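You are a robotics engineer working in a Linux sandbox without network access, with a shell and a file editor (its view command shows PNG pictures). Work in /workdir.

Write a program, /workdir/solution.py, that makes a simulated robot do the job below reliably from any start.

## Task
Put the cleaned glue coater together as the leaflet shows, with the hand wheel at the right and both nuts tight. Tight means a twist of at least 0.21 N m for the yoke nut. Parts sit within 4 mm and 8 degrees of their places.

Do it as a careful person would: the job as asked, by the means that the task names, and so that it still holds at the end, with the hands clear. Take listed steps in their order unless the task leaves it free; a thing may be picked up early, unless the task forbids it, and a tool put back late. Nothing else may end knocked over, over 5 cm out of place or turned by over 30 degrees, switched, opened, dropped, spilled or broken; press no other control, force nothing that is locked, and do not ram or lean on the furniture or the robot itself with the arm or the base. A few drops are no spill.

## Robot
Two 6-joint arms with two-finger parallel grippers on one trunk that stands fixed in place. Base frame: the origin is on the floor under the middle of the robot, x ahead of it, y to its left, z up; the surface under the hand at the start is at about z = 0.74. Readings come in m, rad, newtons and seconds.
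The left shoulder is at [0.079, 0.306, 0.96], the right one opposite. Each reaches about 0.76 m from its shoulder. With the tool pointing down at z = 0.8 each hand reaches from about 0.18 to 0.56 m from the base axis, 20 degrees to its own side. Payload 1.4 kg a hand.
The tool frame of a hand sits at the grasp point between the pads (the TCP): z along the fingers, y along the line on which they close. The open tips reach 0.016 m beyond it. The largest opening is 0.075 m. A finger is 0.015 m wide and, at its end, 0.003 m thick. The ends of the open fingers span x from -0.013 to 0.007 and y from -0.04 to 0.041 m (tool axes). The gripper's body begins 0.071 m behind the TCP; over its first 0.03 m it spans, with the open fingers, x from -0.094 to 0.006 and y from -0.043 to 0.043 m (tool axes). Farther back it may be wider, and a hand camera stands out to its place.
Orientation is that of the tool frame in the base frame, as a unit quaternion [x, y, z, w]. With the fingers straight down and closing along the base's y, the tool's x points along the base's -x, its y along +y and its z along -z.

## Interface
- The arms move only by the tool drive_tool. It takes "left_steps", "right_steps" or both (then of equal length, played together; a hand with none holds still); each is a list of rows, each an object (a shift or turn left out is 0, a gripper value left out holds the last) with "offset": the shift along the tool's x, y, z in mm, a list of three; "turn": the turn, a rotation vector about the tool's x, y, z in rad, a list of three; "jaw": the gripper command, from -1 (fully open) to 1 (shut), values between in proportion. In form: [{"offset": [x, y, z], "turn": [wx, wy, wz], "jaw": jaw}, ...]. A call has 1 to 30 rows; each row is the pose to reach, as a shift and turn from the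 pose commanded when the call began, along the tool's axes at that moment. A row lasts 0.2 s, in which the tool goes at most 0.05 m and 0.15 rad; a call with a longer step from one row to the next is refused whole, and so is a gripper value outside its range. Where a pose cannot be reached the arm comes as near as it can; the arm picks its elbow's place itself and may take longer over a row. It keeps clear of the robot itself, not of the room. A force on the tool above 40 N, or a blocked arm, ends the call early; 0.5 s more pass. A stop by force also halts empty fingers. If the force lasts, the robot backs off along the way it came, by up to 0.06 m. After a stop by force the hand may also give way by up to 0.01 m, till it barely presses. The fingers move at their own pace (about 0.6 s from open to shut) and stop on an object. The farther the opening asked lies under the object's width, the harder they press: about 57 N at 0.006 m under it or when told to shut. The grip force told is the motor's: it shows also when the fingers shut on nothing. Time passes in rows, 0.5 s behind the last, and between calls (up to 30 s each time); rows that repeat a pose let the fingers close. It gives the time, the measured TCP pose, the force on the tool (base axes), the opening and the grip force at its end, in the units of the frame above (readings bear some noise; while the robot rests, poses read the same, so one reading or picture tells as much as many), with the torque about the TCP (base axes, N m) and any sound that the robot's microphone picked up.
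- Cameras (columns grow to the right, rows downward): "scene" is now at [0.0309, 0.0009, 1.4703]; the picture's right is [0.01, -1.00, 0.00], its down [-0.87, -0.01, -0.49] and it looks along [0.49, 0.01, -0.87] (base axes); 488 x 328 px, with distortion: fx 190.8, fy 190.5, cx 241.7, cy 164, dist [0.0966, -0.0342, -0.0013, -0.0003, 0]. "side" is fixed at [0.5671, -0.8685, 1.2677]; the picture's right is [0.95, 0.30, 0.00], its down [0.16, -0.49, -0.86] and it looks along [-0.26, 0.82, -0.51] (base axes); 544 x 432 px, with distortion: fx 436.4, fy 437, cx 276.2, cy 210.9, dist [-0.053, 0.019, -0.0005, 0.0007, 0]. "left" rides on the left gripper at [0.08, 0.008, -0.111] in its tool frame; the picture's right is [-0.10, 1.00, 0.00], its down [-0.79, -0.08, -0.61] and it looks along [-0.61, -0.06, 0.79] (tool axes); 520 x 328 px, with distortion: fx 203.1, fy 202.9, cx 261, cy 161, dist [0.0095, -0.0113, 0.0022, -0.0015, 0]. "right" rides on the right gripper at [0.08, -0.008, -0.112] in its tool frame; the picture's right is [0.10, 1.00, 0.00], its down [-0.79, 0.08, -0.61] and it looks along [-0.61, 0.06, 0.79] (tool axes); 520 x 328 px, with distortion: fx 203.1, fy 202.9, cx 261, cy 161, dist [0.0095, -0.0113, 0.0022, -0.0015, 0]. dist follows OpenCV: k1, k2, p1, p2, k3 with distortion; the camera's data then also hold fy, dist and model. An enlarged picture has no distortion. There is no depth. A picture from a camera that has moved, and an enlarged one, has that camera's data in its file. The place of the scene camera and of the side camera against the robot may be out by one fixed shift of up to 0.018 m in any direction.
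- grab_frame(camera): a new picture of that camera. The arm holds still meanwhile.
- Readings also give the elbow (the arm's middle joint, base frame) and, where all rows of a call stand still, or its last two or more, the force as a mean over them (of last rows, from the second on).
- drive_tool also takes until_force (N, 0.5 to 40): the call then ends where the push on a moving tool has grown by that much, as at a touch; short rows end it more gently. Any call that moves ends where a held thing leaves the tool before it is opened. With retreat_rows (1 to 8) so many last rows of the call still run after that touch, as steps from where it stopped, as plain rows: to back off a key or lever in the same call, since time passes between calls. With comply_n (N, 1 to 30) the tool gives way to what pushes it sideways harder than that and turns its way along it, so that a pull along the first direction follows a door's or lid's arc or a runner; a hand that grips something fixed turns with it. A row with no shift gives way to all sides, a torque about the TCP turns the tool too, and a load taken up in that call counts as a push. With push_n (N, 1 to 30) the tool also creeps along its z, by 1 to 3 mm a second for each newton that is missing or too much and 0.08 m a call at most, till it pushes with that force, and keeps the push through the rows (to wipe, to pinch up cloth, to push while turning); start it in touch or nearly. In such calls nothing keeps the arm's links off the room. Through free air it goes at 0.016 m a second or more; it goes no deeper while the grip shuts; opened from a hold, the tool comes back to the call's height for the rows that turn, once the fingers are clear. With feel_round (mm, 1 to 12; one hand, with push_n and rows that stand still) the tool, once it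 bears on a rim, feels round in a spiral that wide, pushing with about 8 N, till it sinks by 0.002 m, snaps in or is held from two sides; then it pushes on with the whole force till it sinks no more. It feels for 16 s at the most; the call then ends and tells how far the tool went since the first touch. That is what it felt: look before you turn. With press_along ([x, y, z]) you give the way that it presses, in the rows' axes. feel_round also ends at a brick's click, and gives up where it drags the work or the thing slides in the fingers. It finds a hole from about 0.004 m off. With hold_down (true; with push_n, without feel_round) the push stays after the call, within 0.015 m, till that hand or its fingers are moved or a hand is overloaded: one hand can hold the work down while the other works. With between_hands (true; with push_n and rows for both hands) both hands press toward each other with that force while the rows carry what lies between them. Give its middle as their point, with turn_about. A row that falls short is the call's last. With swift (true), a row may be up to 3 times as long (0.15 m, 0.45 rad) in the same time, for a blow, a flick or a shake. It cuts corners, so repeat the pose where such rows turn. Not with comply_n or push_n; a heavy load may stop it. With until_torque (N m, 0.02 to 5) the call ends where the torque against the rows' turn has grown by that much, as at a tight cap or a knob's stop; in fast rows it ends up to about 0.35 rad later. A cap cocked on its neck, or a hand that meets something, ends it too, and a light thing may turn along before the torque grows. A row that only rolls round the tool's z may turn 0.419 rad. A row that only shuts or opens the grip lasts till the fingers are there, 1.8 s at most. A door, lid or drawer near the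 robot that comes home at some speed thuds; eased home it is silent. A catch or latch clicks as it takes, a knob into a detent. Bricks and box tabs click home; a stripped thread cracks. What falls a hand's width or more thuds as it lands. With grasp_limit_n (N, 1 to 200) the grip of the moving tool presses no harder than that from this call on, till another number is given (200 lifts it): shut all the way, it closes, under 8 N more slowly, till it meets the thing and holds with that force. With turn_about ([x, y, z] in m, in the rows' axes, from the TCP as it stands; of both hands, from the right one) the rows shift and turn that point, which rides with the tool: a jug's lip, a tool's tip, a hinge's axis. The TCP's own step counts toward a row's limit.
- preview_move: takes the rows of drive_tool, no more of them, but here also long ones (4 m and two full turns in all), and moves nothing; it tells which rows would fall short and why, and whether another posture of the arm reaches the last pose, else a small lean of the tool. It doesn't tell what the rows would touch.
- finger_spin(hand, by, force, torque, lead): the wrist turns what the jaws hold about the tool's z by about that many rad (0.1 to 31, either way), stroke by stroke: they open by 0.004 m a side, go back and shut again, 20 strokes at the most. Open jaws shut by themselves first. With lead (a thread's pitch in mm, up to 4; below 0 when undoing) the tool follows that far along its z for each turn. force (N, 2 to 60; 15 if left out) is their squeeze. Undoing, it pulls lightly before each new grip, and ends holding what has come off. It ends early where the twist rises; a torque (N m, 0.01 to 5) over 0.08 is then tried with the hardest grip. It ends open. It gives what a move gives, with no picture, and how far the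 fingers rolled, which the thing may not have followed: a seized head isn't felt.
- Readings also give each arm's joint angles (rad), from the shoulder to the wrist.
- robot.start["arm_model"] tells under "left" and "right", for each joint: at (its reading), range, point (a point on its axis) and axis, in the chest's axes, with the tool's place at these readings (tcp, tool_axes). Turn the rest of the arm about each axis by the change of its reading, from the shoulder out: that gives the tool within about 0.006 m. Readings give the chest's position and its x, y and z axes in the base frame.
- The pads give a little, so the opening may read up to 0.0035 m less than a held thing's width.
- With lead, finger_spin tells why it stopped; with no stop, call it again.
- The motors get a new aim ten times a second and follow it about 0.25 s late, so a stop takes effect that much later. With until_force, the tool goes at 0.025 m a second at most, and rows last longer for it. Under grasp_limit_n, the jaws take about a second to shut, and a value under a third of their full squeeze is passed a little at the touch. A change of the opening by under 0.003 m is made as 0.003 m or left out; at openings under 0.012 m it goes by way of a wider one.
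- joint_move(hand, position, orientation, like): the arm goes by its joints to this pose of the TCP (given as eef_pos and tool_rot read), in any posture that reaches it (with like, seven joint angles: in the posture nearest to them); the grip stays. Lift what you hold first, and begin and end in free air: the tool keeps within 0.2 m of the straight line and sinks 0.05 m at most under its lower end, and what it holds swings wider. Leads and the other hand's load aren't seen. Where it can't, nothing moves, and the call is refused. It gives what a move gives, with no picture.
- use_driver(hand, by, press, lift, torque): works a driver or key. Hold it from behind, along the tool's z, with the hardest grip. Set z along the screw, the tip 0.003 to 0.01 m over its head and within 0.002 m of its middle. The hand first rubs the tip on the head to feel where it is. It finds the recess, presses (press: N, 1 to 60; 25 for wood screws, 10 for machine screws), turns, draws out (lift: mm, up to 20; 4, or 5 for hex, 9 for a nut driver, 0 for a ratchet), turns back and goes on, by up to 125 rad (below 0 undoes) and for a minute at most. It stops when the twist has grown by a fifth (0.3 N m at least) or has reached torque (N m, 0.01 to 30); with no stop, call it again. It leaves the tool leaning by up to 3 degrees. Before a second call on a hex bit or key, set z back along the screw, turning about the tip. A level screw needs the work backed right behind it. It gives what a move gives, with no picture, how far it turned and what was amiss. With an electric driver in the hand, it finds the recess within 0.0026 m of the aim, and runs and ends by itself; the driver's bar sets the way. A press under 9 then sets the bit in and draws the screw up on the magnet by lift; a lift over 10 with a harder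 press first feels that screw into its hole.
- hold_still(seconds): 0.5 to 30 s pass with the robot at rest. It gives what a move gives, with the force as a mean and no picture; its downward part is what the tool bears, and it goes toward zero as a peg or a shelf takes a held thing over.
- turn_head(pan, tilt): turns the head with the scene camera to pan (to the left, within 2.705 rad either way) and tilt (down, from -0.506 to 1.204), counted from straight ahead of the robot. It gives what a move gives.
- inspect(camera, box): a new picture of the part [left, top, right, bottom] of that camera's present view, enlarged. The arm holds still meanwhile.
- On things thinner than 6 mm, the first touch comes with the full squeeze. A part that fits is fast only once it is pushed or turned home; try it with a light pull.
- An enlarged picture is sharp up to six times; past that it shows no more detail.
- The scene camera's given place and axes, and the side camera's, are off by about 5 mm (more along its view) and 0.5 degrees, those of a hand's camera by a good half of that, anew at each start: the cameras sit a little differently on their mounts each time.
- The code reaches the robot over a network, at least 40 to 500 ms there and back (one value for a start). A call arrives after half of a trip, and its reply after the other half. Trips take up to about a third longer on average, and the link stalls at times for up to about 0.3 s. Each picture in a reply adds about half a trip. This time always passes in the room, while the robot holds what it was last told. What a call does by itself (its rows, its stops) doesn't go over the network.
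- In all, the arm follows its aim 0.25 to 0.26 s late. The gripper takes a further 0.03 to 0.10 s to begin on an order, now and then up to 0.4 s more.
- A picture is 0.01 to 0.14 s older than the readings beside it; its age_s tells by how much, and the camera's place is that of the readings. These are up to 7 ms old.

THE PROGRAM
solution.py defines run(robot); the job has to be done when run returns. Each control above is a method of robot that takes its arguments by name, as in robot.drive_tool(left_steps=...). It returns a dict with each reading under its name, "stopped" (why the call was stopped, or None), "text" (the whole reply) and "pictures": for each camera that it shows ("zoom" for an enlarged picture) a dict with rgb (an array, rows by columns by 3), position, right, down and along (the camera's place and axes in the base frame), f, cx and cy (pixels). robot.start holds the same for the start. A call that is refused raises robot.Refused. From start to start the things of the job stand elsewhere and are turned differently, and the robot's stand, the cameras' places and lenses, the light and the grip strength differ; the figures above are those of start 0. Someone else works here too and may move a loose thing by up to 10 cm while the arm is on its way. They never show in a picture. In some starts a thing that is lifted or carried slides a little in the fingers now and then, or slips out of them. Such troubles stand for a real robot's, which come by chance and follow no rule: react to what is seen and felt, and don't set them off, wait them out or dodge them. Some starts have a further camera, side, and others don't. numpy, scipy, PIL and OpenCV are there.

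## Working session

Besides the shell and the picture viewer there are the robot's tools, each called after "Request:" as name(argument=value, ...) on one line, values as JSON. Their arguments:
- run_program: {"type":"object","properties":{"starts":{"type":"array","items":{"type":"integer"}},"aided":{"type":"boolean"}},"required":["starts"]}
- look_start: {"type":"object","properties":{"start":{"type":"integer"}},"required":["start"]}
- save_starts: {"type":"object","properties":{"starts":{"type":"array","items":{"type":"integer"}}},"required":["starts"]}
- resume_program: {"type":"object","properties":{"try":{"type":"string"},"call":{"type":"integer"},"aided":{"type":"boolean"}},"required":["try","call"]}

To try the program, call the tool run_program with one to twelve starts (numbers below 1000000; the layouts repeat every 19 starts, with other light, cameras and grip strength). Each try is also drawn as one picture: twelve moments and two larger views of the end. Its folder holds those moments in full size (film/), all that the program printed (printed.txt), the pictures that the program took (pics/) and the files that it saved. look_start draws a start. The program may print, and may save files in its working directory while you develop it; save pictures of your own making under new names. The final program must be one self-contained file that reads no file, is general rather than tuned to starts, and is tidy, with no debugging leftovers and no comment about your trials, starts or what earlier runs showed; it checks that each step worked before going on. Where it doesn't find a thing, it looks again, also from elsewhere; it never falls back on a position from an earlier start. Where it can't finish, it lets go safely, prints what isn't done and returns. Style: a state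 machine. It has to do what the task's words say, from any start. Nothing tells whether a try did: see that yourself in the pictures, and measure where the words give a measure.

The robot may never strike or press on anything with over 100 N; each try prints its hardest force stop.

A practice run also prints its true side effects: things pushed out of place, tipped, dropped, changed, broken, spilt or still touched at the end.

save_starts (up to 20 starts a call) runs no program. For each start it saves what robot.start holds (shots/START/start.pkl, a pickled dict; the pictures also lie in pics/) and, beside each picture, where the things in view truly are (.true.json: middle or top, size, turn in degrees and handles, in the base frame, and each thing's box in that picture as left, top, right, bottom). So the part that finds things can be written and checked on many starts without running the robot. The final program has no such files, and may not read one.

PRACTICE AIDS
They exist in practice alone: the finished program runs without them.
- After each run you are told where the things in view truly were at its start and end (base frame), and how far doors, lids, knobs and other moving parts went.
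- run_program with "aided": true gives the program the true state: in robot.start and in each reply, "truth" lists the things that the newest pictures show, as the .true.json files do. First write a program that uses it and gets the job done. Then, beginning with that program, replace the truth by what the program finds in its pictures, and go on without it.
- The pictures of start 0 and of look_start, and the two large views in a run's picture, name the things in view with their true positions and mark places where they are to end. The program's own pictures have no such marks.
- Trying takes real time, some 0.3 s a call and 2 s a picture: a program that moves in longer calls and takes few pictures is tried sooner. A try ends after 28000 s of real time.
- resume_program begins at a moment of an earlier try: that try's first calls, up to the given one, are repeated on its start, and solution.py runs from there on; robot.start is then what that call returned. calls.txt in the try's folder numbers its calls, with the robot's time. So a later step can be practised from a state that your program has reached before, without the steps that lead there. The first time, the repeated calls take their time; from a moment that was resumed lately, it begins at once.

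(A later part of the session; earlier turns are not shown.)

```bash
cd /workdir; cat src/b_parts.py; cat src/g_measure.py
```

```text
# ---------------------------------------------------------------- the gripper

TIP = 16 * MM
WIDEST = 75 * MM
FINGER_LEVELS = ((16, -6, 5.5, 0.2, 2.9), (-9.4, -24.8, 5.5, 0.3, 7.2), (-34, -47.2, 6, 2, 16.6),
                 (-52, -74, 7, 2, 25), (-56, -95, 7, 2, 26), (-71, -95, 7, 0, 27))
FINGER = [slab(FINGER_LEVELS[k:k + 2]) for k in range(5)]
PALM = [box(-85, 0, -43, 43, -71, -61), box(-96, 8, -45, 45, -90, -71),
        box(-96, -70, -19, 19, -116, -90), box(-20, 80, -14, 14, -132, -116),
        lathe(((-195, 32), (-90, 32)), (-44, 0), 12),
        np.array([(87 + x, y, -122 + z) for x, z in ring(20, 4) for y in (-23, 23)])]
FINGER_ENDS = {s: Shape([p * (1, s, 1) for p in FINGER[:2]], spacing=1) for s in (-1, 1)}
FINGER_SCREENS = {s: Shape([p * (1, s, 1) for p in FINGER], spacing=50) for s in (-1, 1)}
PALM_SCREEN = Shape(PALM[:2], spacing=50)


class Field:
    """How far each point round a solid lies from it, looked up in a grid."""

    FAR = 25 * MM

    def __init__(self, pieces, cell):
        self.cell = cell
        corners = np.vstack(pieces) * MM
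        self.low = corners.min(0) - self.FAR
        size = np.ceil((corners.max(0) + self.FAR - self.low) / cell).astype(int)
        self.grid = np.full(size, self.FAR, np.float32)
        for piece in pieces:
            solid = Shape([piece], spacing=50)
            first = ((solid.low - self.FAR - self.low) / cell).astype(int)
            last = np.minimum(((solid.high + self.FAR - self.low) / cell).astype(int), size)
            x, y, z = np.ix_(*(self.low[k] + (np.arange(first[k], last[k]) + 0.5) * cell for k in range(3)))
            part = self.grid[tuple(map(slice, first, last))]
            beyond = np.maximum(np.maximum(abs(x - np.clip(x, solid.low[0], solid.high[0])),
                                           abs(y - np.clip(y, solid.low[1], solid.high[1]))),
                                abs(z - np.clip(z, solid.low[2], solid.high[2])))
            beyond[beyond == 0] = -1
            for a, b, c, d in solid.planes:
                np.maximum(beyond, a * x + b * y + c * z + d, out=beyond)
            np.minimum(part, beyond, out=part)
        self.grid[[0, -1]] = self.grid[:, [0, -1]] = self.grid[:, :, [0, -1]] = self.FAR

    def __call__(self, x, y, z):
        index = [np.clip(((v - low) / self.cell).astype(np.int32), 0, n - 1)
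                 for v, low, n in zip((x, y, z), self.low, self.grid.shape)]
        return self.grid[index[0], index[1], index[2]]


FINGER_FIELD, PALM_FIELD = Field(FINGER, 1 * MM), Field(PALM, 2 * MM)
FINGER_CORNERS, PALM_CORNERS = np.vstack(FINGER) * MM, np.vstack(PALM) * MM


def gripper_clearance(tools, gaps, points):
    """For each tool pose and opening, how far the gripper stays from the points."""
    gaps = np.broadcast_to(gaps, len(tools))
    least = np.full(len(tools), Field.FAR)
    chunk = max(1, 400000 // max(len(points), 1))
    for k in range(0, len(tools) if len(points) else 0, chunk):
        back = inv(tools[k:k + chunk]).astype(np.float32)
        x, y, z = np.moveaxis(back[:, :3, :3] @ points.T.astype(np.float32) + back[:, :3, 3:], 1, 0)
        finger = FINGER_FIELD(x, np.abs(y) - gaps[k:k + chunk, None].astype(np.float32) / 2, z)
        least[k:k + chunk] = np.minimum(finger, PALM_FIELD(x, y, z)).min(1)
    return least


def gripper_corners(tools, gaps):
    """The corners of the gripper for each tool pose and opening."""
    half = np.broadcast_to(gaps, len(tools))[:, None, None] / 2 * EY
    fingers = FINGER_CORNERS + half
    local = np.concatenate([fingers, fingers * (1, -1, 1), PALM_CORNERS + 0 * half], 1)
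    return local @ np.swapaxes(tools[:, :3, :3], 1, 2) + tools[:, None, :3, 3]


def gripper_screens(tool, gap, swell=1.2 * MM):
    """The gripper as something that hides things from a camera."""
    fingers = [(FINGER_SCREENS[s], tool @ pose(s * gap / 2 * EY), swell) for s in (-1, 1)]
    return fingers + [(PALM_SCREEN, tool, swell)]


# ---------------------------------------------------------------- the parts
# Each part has the frame's axes when it is in place: x along the rollers
# toward the hand wheel, y toward the back, z up.

SIDES = (-1, 1)
POST_X, STUD_Y, POST_TOP, STUD_TOP, SOCKET_Y, SOCKET_TOP = 78, 22, 124, 149.8, -54, 28.3


def frame_shape():
    rounded, sharp = [box(-100, 100, -80.3, 44.2, 2.9, 14.5)], []
    for s in SIDES:
        rounded.append(box(72 * s, 84 * s, -32, 32, 14.5, 28.2))
        for t in SIDES:
            rounded.append(box(72 * s, 84 * s, 12.2 * t, 32 * t, 28.2, POST_TOP))
            radius, top = (3.85, STUD_TOP) if s == t else (3.55, 136)
            sharp.append(lathe(((POST_TOP, radius), (top - 2, radius), (top, 2.5)),
                               (POST_X * s, STUD_Y * t), 20))
        sharp += [box(-30, 30, 30 * s, 31.5 * s, 14.5, 18.7), box(60.5 * s, 61.8 * s, -14.5, 14.5, 14.5, 18.7),
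                  box(20.3 * s, 24.5 * s, SOCKET_Y - 16.6, SOCKET_Y + 16.6, 14.5, SOCKET_TOP),
                  box(-20.3, 20.3, SOCKET_Y + 12.4 * s, SOCKET_Y + 16.6 * s, 14.5, SOCKET_TOP)]
    return Shape(rounded + sharp, spacing=2, rounding=[1.8] * len(rounded) + [0] * len(sharp))


def grooved(solid_z, groove_z, radius=5.4):
    """A bearing's body between two levels, with a half-round groove at the second."""
    a = np.linspace(-np.pi / 2, np.pi / 2, 7)
    y, z = radius * np.sin(a), groove_z + np.sign(solid_z - groove_z) * radius * np.cos(a)
    return [box(-10, 10, radius * s, 11.7 * s, solid_z, groove_z) for s in SIDES] + [
        np.array([(x, y[k], level) for x in (-10, 10) for k in (i, i + 1) for level in (solid_z, z[k])])
        for i in range(6)]


def flanges(z0, z1):
    return [box(6.65 * s, 10 * s, 11.7 * t, 16 * t, z0, z1) for s in SIDES for t in SIDES]


def roller(half, right_end):
    return ([shaft(-half, half, 20, 48), shaft(-94, -67.1, 5, 20), shaft(67.1, right_end, 5, 20)]
            + [shaft(half * s, 67.1 * s, 7.35, 20) for s in SIDES])


def trough_shape():
    def outline(inset, z):
        bend = (55.2, 24.5) + ring(3.3 - inset, 8)[:3]
        flat = np.vstack([bend, bend[::-1] * (-1, 1), -bend, bend[::-1] * (1, -1)])
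        return np.c_[flat, np.full(len(flat), z)]

    loops = [outline(inset, z) for inset in (0, 1.25) for z in (-9.6, 11)]
    walls = [np.vstack([loop[[k - 1, k]] for loop in loops]) for k in range(12)]
    return Shape([np.vstack([outline(0, -10.6), loops[0]])] + walls, spacing=2)


def yoke_shape():
    holes = [(rim(4.4, 4 * u, (POST_X * s, STUD_Y * t)), u * EZ) for s in SIDES for t in SIDES for u in SIDES]
    ends = [box(64.7 * s, 91 * s, -34, 34, -4, 4) for s in SIDES]
    return Shape([box(-64.7, 64.7, -14.2, 14.2, -4, 4)] + ends, holes)


def turns(axis, count):
    return [turn(axis, 2 * np.pi * k / count) for k in range(count)]


def with_flip(alike, axis):
    return alike + [S @ turn(axis, np.pi) for S in alike]


class Hold:
    """Two opposite faces that the fingers can close on (mm).

    anchors lie midway between the faces; depths say how far along the fingers
    an anchor may lie; cants are the angles by which the fingers may be askew
    about the part's x.
    """

    def __init__(self, axis, width, anchors, depths, worth=0.0, area=110, cants=(0,), spare=9):
        self.axis, self.width, self.anchors = axis, width * MM, np.array(anchors, float) * MM
        self.depths, self.worth, self.area = np.array(depths) * MM, worth, area * MM ** 2
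        self.cants, self.spare = np.array(cants) * DEG, spare * MM


class Kind:
    """A sort of part: its shape, its symmetry, how it may be held and how it may lie.

    colour gives its tones against those of a mat, and how far they may differ.
    """

    def __init__(self, name, shape, alike, holds, downs=(), mass=0.03, colour=None):
        self.name, self.shape, self.alike, self.holds = name, shape, np.array(alike), holds
        self.mass, self.colour = mass, colour
        self.axis = unit(rotvec(self.alike[1])).round() if len(alike) > 30 else None
        self.rests = [pose(R=swing(down, -EZ)) for down in [-EZ, *downs]]
        self.stances = []
        for T in (spin @ rest for rest in self.rests for spin in turns(EZ, 36)):
            if all(angle_between(self.nearest(T, other), other) > 6 * DEG for other in self.stances):
                self.stances.append(T)
        self.cloud = shape.skin(4 * MM)
        self._grips = None

    @property
    def grips(self):
        if self._grips is None:
            self._grips = Grips(self)
        return self._grips

    def lowest(self, T):
        return float(apply(T, self.shape.corners)[:, 2].min())

    def nearest(self, T, other):
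        """Of the poses that look like T, the one turned most like the other."""
        return max(T @ self.alike, key=lambda A: np.sum(A[:3, :3] * other[:3, :3]))


def along_x(reach, step, y=0, z=0):
    return [(x, y, z) for x in range(-reach, reach + 1, step)]


def bearing_holds(levels, height, middle=0):
    depths = (4, 9, 12, 15, 18)
    return [Hold(EX, 20, [(0, y, z) for z in levels for y in (-6, 0, 6)], depths, area=150),
            Hold(EY, 32, [(8.3 * s, 0, z) for z in levels for s in SIDES], (6, 9, 12, 14), -0.8, 80),
            Hold(EZ, height, [(0, 11 * s, middle) for s in SIDES], (4, 9, 13), -0.4, 100)]


FRAME = Kind("frame", frame_shape(), [np.eye(4)],
             [Hold(EX, 49, [(0, SOCKET_Y, 22.3)], (10, 12, 14), area=150),
              Hold(EX, 12, [(POST_X * s, 23 * t, 40) for s in SIDES for t in SIDES], (4, 9), area=200)], mass=0)
TROUGH = Kind("trough", trough_shape(), turns(EZ, 2),
              [Hold(EY, 55.6, along_x(30, 15, z=4), (7, 11), area=160),
               Hold(EY, 1.5, along_x(30, 15, 27.2, 5), (9, 12), -0.4, 140),
               Hold(EX, 1.5, [(57.9, 0, 5)], (9, 12), -0.6, 140)], [EZ], 0.1, (-0.2, -0.12, -0.14, 0.5, 0.09, 0.13))
LOWER = Kind("lower bearing", Shape(grooved(-8, 8) + flanges(-8, 8), spacing=1), turns(EZ, 2),
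             bearing_holds([0], 16), [EZ, EX, EY], 0.06, (-0.1, 0.32, 0.62, 0.6, 0.16, 0.25))
MIDDLE = Kind("middle bearing", Shape(grooved(0, 21) + grooved(0, -21) + flanges(-21, 21), spacing=1),
              with_flip(turns(EZ, 2), EX), bearing_holds([0, 12], 42), [EX, EY],
              colour=(0.5, -0.09, -0.07, 0.35, 0.09, 0.11))
UPPER = Kind("upper bearing", Shape(grooved(3.4, -12.5) + flanges(-12.5, 3.4)
                                    + [lathe(((3.4, 3.5), (10.4, 3.5), (12.5, 2.55)), sides=20)], spacing=1),
             turns(EZ, 2), bearing_holds([-4.5], 16, -4.5), [EX, EY, (0, 0.58, 0.81), (0.81, 0, 0.58)],
             colour=(-0.6, -0.16, -0.21, 0.4, 0.09, 0.13))
SLEEVE = Kind("sleeve", Shape([lathe(((-10, 8), (10, 8)))], [(rim(3.9, 10 * s), s * EZ) for s in SIDES], 1),
              with_flip(turns(EZ, 36), EX),
              [Hold(EY, 16, [(0, 0, z) for z in (-4, 0, 4)], (2, 6, 9, 12), area=90, spare=7),
               Hold(EZ, 20, [(0, 0, 0)], (6, 10), -0.6, 80)], [EX], 0.01, (-0.4, -0.72, -0.88, 0.6, 0.3, 0.35))
NUT = Kind("nut", Shape([lathe(((-2.1, 15), (8, 15)), sides=12), lathe(((-8, 8.3), (-2.1, 8.3)), sides=24)],
                        [(rim(4.2, 8 * s), s * EZ) for s in SIDES], 1), turns(EZ, 36),
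           [Hold(EY, 29.4, [(0, 0, 3)], (4, 7, 10, 12), area=50)], [EZ, (0.67, 0, -0.74)], 0.06,
           (0.1, 0.13, 0.7, 0.7, 0.16, 0.35))
STEEL = Kind("steel roller", Shape(roller(52.3, 106) + [shaft(106, 116, 23.6, 48)], spacing=2), turns(EX, 36),
             [Hold(EY, 40, along_x(40, 10), (10,), area=80, spare=10)], mass=0.5,
             colour=(-0.2, -0.13, -0.17, 0.5, 0.09, 0.13))
RUBBER = Kind("rubber roller", Shape(roller(53.7, 94), spacing=2), with_flip(turns(EX, 36), EZ),
              [Hold(EY, 40, along_x(40, 10), (4, 9), spare=10)], mass=0.25,
              colour=(-0.35, 0.9, 0.33, 0.5, 0.3, 0.25))
YOKE = Kind("yoke", yoke_shape(), with_flip(turns(EZ, 2), EX),
            [Hold(EY, 28.4, along_x(40, 20), (8, 11, 14), area=100, cants=(-24, -16, -8, 0, 8, 16, 24)),
             Hold(EX, 26.3, [(77.85, 25, 0)], (8, 11, 14), -0.8, 90)], mass=0.15,
            colour=(0.05, 0.16, 0.92, 0.5, 0.14, 0.28))
FEED = Kind("feed table", Shape([box(-50, 50, -22, 22, 21.1, 24.5), box(-19.8, 19.8, -11.8, 11.8, -24.5, 21.1)],
                                spacing=2), turns(EZ, 2),
            [Hold(EY, 44, along_x(30, 15, z=22.8), (3, 7, 10), -0.2, 50, (-16, -8, 0, 8, 16)),
             Hold(EX, 39.6, [(0, 0, z) for z in (-12, -3, 6, 13)], (6, 11), area=150),
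             Hold(EY, 23.6, [(8, 0, z) for z in (-12, -3, 6)], (6, 11), area=150),
             Hold(EZ, 3.4, [(38, -14, 22.8), (38, 14, 22.8), (38, 0, 22.8)], (6,), -0.8, 150)],
            [EZ, (0.835, 0, -0.55), (0, 0.976, -0.218)], 0.1, (0.1, -0.15, -0.19, 0.55, 0.09, 0.12))
PARTS = ((RUBBER, 1), (YOKE, 1), (STEEL, 1), (TROUGH, 1), (FEED, 1), (SLEEVE, 2), (MIDDLE, 2), (UPPER, 2),
         (NUT, 2), (LOWER, 2))
STANDS = Shape([box(73 * s, 83 * s, -14, 14, -28, 6) for s in SIDES], spacing=4).skin(4 * MM)


class Grips:
    """All ways to hold a kind of part: tool poses in the part's axes, and their worth."""

    def __init__(self, kind):
        found = [self._on(kind, hold) for hold in kind.holds]
        G, width, spare, worth = (np.concatenate(column) for column in zip(*found))
        probe = np.sin(np.arange(16.0)).reshape(4, 4) * (1, 1, 1, 30)
        marks = np.einsum("sij,njk,ik->sn", kind.alike, G, probe).min(0)
        keep = np.unique(marks.round(6), return_index=True)[1]
        keep = keep[gripper_clearance(G[keep], width[keep] + 8 * MM, kind.cloud) > 2.4 * MM]
        self.G, self.width, self.worth = G[keep], width[keep], worth[keep]
        self.opening = np.minimum(self.width + 2 * spare[keep], WIDEST)

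    @staticmethod
    def _on(kind, hold):
        u, v = np.roll(hold.axis, 1), np.roll(hold.axis, 2)
        steps = np.arange(-26, 26.1, 1.3) * MM
        a = np.arange(72)[:, None] * 5 * DEG
        rows = []
        for anchor, sign, cant in itertools.product(hold.anchors, SIDES, hold.cants):
            face = anchor + (steps[:, None, None] * u + steps[:, None] * v).reshape(-1, 3)
            for side in SIDES:
                face = face[kind.shape.clearance(face + side * (hold.width / 2 - 0.6 * MM) * hold.axis) <= 0]
            z = np.cos(a) * u + np.sin(a) * v
            y = np.tile(sign * hold.axis, (len(z), 1))
            axes = np.stack([np.cross(y, z), y, z], 2)
            sunk = hold.width / 2 * abs(np.tan(cant))
            for depth in hold.depths:
                local = (face - anchor) @ axes + (-1.5 * MM, 0, depth)
                behind = TIP - local[..., 2]
                pad = ((behind > 0.5 * MM) & (behind < 28 * MM) & (local[..., 0] < 5.5 * MM)
                       & (local[..., 0] > -6 * MM - 0.73 * behind))
                count = pad.sum(1)
                middle = (pad @ face) / np.maximum(count, 1)[:, None]
                lever = np.linalg.norm(np.cross(middle, hold.axis), axis=1)
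                cover = np.minimum(count * (1.3 * MM) ** 2 / hold.area, 1)
                worth = (hold.worth - 2 * (1 - cover) - lever * (10 + 60 * kind.mass)
                         - (0.3 + 1.5 * abs(cant)) * (cant != 0))
                G = np.tile(np.eye(4), (len(z), 1, 1))
                G[:, :3, :3] = rot(cant * EX) @ axes
                G[:, :3, 3] = anchor - G[:, :3, :3] @ (-1.5 * MM, 0, depth - sunk)
                good = (cover > 0.45) & ((cant == 0) | (np.abs(z[:, 0]) < 0.8))
                rows.append((G[good], worth[good]))
        G, worth = (np.concatenate(column) for column in zip(*rows))
        return G, np.full(len(G), hold.width), np.full(len(G), hold.spare), worth


# ---------------------------------------------------------------- measuring with a hand's camera

ALONE = np.eye(4)


def extent(shape, T):
    """The corners of the box round a placed shape."""
    return apply(T, box(*np.c_[shape.low, shape.high].ravel()))


def locate(view, shape, guesses, span, spread, screens=(), grain=None, tried=3):
    """The best fit of a shape that lies up to span m sideways from one of the guessed poses."""
    scale = view.f / norm(view.eye - guesses[0][:3, 3])
    grain = max(grain or min(shape.radius / 22, 2 * MM), 1 / scale)
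    outlines = view.outlines(round(scale * grain * 2) / 2)
    slid = sorted((outlines.best([(shape, ALONE)], T, span, screens) for T in guesses), key=lambda s: -s[0])
    fits = [fit([view], [(shape, ALONE)], T, spread, 3 * grain, screens) for _, T in slid[:tried]]
    return max(fits, key=lambda f: f.score)


def identify(view, bench, kind, place, span, screens):
    """The best fit of a part that lies in any stance, also on the edge of a mat, near a place."""
    ray, leans = unit(place - view.eye), [np.eye(3)]
    around = place + np.c_[ring(min(kind.shape.radius + 0.3 * span, 0.06), 16), np.zeros(16)]
    rise = (bench.ground(around) - TABLE_Z) / MAT_HEIGHT
    if 0 < rise.sum() < 16:
        across = np.cross(unit(rise @ (around - place)), EZ)
        leans += [rot(across * share * min(MAT_HEIGHT / kind.shape.radius, 0.55)) for share in (0.45, 0.9)]
    ground, guesses = TABLE_Z + MAT_HEIGHT * rise.mean(), []
    for lean, stance in itertools.product(leans, kind.stances):
        height = ground - kind.lowest(stance) + 8 * MM * (kind in (STEEL, RUBBER, YOKE))
        guesses.append(pose(view.eye + ray * (height - view.eye[2]) / min(ray[2], -0.2), lean) @ stance)
    return locate(view, kind.shape, guesses, span, prior(4 * MM, 6 * DEG), screens, tried=8)


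def finger_shift(sights):
    """How far fingers, seen at several openings, stand from where the camera's stated place has them."""
    def settle(shift):
        for reach in np.array([2, 1.3, 0.9, 0.7, 0.7]) * MM:
            information, pull, score = np.eye(3) / (2.5 * MM) ** 2, -shift / (2.5 * MM) ** 2, 0.0
            for (view, gap), s in itertools.product(sights, SIDES):
                wide = reach * view.f / 0.14
                edges = Edges(view, FINGER_ENDS[s], pose(shift + s * gap / 2 * EY), most=None)
                offsets, firm = edges.search(view, wide)
                firm = firm / (1 + (2 * offsets / wide) ** 2) ** 2
                offset = np.take_along_axis(offsets, firm.argmax(1)[:, None], 1)[:, 0]
                near_tip = FINGER_ENDS[s].points[edges.index, 2] > -33 * MM
                weight, slopes = edges.weight / 12 * firm.max(1) * edges.outline * near_tip, edges.rate
                information, pull = information + slopes.T * weight @ slopes, pull + slopes.T * weight @ offset
                score += weight.sum()
            shift = shift + np.linalg.solve(information, pull)
        return score, shift

    down = sights[0][0].T[:3, 1]
    starts = [(a * EY + b * down) * 2.2 * MM for a in range(-3, 4) for b in range(-2, 3, 2)]
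    return max(map(settle, starts), key=lambda found: found[0])[1]


def find_mount(arm):
    """Measures where the camera sits on the gripper, by the outline of the fingers."""
    sights = []
    for opening in (20 * MM, 55 * MM):
        arm.set_jaws(opening)
        tips = box(-30, 6, -opening / MM / 2 - 8, opening / MM / 2 + 8, -20, 16) * MM
        view = arm.look(apply(arm.tool, tips), 5 * MM)
        view.T, view.screens = arm.read_mount, []
        sights.append((view, opening))
    arm.mount = shifted(arm.read_mount, -finger_shift(sights))


def at_tool(spread, frame, tool):
    """The covariance of a tool pose that is known from a sight of the frame."""
    carry = np.eye(6)
    carry[:3, 3:] = np.cross(tool[:3, 3] - frame[:3, 3], np.eye(3))
    return carry @ (spread + np.diag(np.r_[[0.3 * MM] * 3, [0.08 * DEG] * 3] ** 2)) @ carry.T


def lookouts(arm, bench, count=160):
    """Safe postures of all sorts from which the hand's camera sees the whole frame."""
    random = np.random.default_rng(0)
    corners = extent(FRAME.shape, bench.frame.T)
    tree, middle = cKDTree(bench.cloud()[::4]), corners.mean(0)
    postures = []
    for q in random.uniform((-0.7, -0.2, 0.8, -0.2, 0.9, -1.8), (1.2, 1.1, 2.5, 1.45, 2.25, 1.8), (12000, 6)):
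        tool = arm.linkage.read_tool(q)
        if not (0.84 < tool[2, 3] < 1.04 and 0.22 < tool[0, 3] < middle[0] and tool[2, 2] < -0.55
                and -0.45 < arm.linkage.side * tool[1, 3] < 0.1):
            continue
        arm.camera.T = tool @ arm.mount
        body = gripper_corners(tool[None], WIDEST)[0]
        if (0.18 < norm(arm.camera.eye - middle) < 0.46 and body[:, 2].min() > TABLE_Z + 0.1
                and arm.camera.within(arm.camera.project(corners)[0], 0).mean() > 0.8
                and tree.query(body)[0].min() > 0.07
                and not PALM_SCREEN.hides(apply(inv(tool), middle[None]), arm.mount[:3, 3], 0.01)[0]):
            postures.append(q)
        if len(postures) == count:
            break
    return postures


def calibrate(arm, bench, sights=7):
    """Learns an arm's errors from sights of the frame out of the most telling postures."""
    frame, linkage = bench.frame.T, arm.linkage
    postures = lookouts(arm, bench)
    gains = []
    for q in postures:
        slopes, tool = linkage.sensitivity(q), linkage.tool(q)
        gains.append(slopes.T @ np.linalg.solve(at_tool(np.diag([3e-7] * 3 + [3e-6] * 3), frame, tool), slopes))
    known = np.eye(len(linkage.error))
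    for _ in range(min(sights + 6, len(postures))):
        seen = len(linkage.sightings)
        worth = np.linalg.slogdet(known + np.array(gains))[1]
        if seen < 2:
            worth += 300 * np.minimum([linkage.tool(q)[2, 3] for q in postures], 0.98)
        q, gain = postures.pop(worth.argmax()), gains.pop(worth.argmax())
        try:
            arm.follow(arm.route(bench, q, 25 * MM if seen > 1 else 60 * MM))
        except NoWay:
            continue
        if arm.mount is arm.read_mount:
            find_mount(arm)
            arm.set_jaws(WIDEST)
        span = (0.055, 0.035, 0.025, 0.015)[min(seen, 3)]
        view = arm.look(extent(FRAME.shape, frame), span / 2)
        middle = apply(frame, 0.06 * EZ)
        ray = unit(middle - view.eye)
        guesses = [shifted(about(middle, rot(ray * roll * span * 0.8)) @ frame, ray * far * span * 0.35)
                   for roll in range(-2, 3) for far in (-1, 0, 1)]
        found = locate(view, FRAME.shape, guesses, span, prior(0.03, 0.1))
        found = max(found, fit([view], [(FRAME.shape, ALONE)], found.T, prior(0.03, 0.1), 10 * MM), key=lambda f: f.score)
        note("calibrate", arm.hand, seen, found.share, mm(step_between(frame, found.T)))
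        if found.share > 0.42:
            tool = frame @ inv(found.T) @ arm.tool
            linkage.learn(arm.q, tool, at_tool(np.linalg.inv(found.information), frame, tool))
            known += gain
        if len(linkage.sightings) == sights:
            return
    if len(linkage.sightings) < 4:
        raise Trouble(f"the {arm.hand} hand's camera does not find the frame")


def screens_near(bench, thing):
    """The known things near a thing, which may hide it."""
    near = [t for t in bench.things if t is not thing
            and norm(t.place - thing.place) < t.kind.shape.radius + thing.kind.shape.radius + 0.05]
    return [(t.kind.shape, t.T, 0.8 * MM) for t in near]


def sight_frame(arm, bench, views, spread):
    """Corrects the arm's pose and its views by where the frame shows; tells whether it showed."""
    views.append(arm.look(extent(FRAME.shape, bench.frame.T), 0))
    T, screens, fits = bench.frame.T, screens_near(bench, bench.frame), []
    bodies = [(FRAME.shape, ALONE)] + [(YOKE.shape, inv(T) @ t.T) for t in bench.things if t.kind is YOKE and t.seat]
    screens = [s for s in screens if all(s[0] is not shape for shape, _ in bodies)]
    for wide in (spread, 3.5 * MM, 6 * MM):
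        fits.append(fit(views, bodies, T, prior(wide, wide / 0.25), 3 * wide, screens))
        if fits[-1].share > 0.56:
            break
    found = max(fits, key=lambda f: f.score)
    note("frame", found.share, mm(step_between(T, found.T)))
    if found.share < 0.43:
        return False
    motion = T @ inv(found.T)
    arm.linkage.drift = motion @ arm.linkage.drift
    for view in views:
        view.carry(motion)
    return True


def measure_grip(arm, bench, view, spread):
    """Fits the held part between the fingers, where it may have slid; tells whether it showed."""
    held, tool = arm.held, arm.tool
    held.T, shape, screens = arm.load, held.kind.shape, screens_near(bench, held)

    def loose(by):
        return prior((by, 0.4 * MM, by), (1.2 * DEG, by / 0.025, 1.2 * DEG), tool)

    found = fit([view], [(shape, ALONE)], held.T, loose(spread), 3 * spread, screens)
    if found.share < 0.62:
        slid = [tool @ turn(EY, a * 7 * DEG) @ arm.grip for a in range(-3, 4)]
        other = locate(view, shape, slid, 8 * MM, loose(3 * MM), screens)
        if other.share > found.share + 0.06 and abs((inv(tool) @ other.T - arm.grip)[1, 3]) < 2 * MM:
            found = other
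    note("grip", found.share, found.expected, mm(step_between(arm.grip, inv(tool) @ found.T)))
    if found.share > 0.4 and found.found > 150:
        arm.grip, held.T = inv(tool) @ found.T, found.T
    return found.share > 0.3


def find_in_seat(arm, bench, thing, seat):
    """Where a part that was let go in its seat shows from two or three sides, or None."""
    shape, frame = thing.kind.shape, bench.frame.T
    thing.T = frame @ seat.home(inv(frame) @ thing.T)
    guesses = [shifted(thing.T, h * EZ) for h in np.arange(0, seat.mouth + 8 * MM, 5 * MM)]
    views, best, screens = [], None, screens_near(bench, thing)
    for tool in itertools.islice(vantages(arm, bench, thing), 5):
        try:
            arm.travel(bench, tool)
        except NoWay:
            continue
        pair = [arm.look(extent(shape, thing.T), 10 * MM)]
        if not sight_frame(arm, bench, pair, 2 * MM):
            continue
        views.append(pair[0])
        if len(views) > 1:
            known = prior(3 * MM, 4 * DEG)
            best = fit(views, [(shape, ALONE)], thing.T, known, 6 * MM, screens)
            if best.share < 0.6:
                views.append(pair[1])
                starts = [locate(view, shape, guesses, 4 * MM, known, screens).T for view in (views[0], *pair)]
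                best = max([best] + [fit(views, [(shape, ALONE)], T, known, 3 * MM, screens) for T in starts],
                           key=lambda f: f.share * (f.found > 100))
            note("CHECK", thing.kind.name, best.share, best.expected, mm(step_between(inv(frame) @ thing.T, inv(frame) @ best.T)), seat.off(inv(frame) @ best.T))
            if len(views) > 3 or best.share > 0.45 and seat.off(inv(frame) @ best.T) < 1:
                break
    return best.T if best and best.share > 0.4 else None


def vantages(arm, bench, thing):
    """Safe tool poses from which the hand's camera sees a thing, the best first and then unlike ones."""
    axes = np.array([rot(EZ * bearing) @ rot(EY * (np.pi - tilt)) @ rot(EZ * roll)
                     for bearing in np.arange(-120, 121, 30) * DEG for tilt in np.arange(5, 70, 15) * DEG
                     for roll in np.arange(-90, 91, 30) * DEG])
    tools = np.concatenate([backed(np.array([pose(thing.place, R) for R in axes]), d) for d in (0.08, 0.13, 0.2)])
    tools = tools[arm.linkage.slack(arm.linkage.joints(tools)) > 0.12]
    if len(tools):
        apart, above = bench.clearance(arm.linkage, tools, WIDEST, bench.cloud())
        tools = tools[np.minimum(apart, above) > 0.023]
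    eyes = (tools @ arm.mount)[:, :3, 3]
    points = thing.cloud[::max(1, len(thing.cloud) // 40)]
    others = [(shape, inv(T)) for shape, T, _ in screens_near(bench, thing)]
    merit = -2 * np.linalg.norm(eyes - thing.place, axis=1)
    for k, eye in enumerate(eyes):
        hidden = [shape.hides(apply(back, points), apply(back, eye)) for shape, back in others]
        merit[k] -= np.any(hidden, axis=0).mean()
    ways = unit(eyes - thing.place)
    while np.isfinite(merit).any():
        best = merit.argmax()
        merit[ways @ ways[best] > np.cos(20 * DEG)] = -np.inf
        merit -= 0.6 * np.maximum(ways @ ways[best], 0.4)
        yield tools[best]
```

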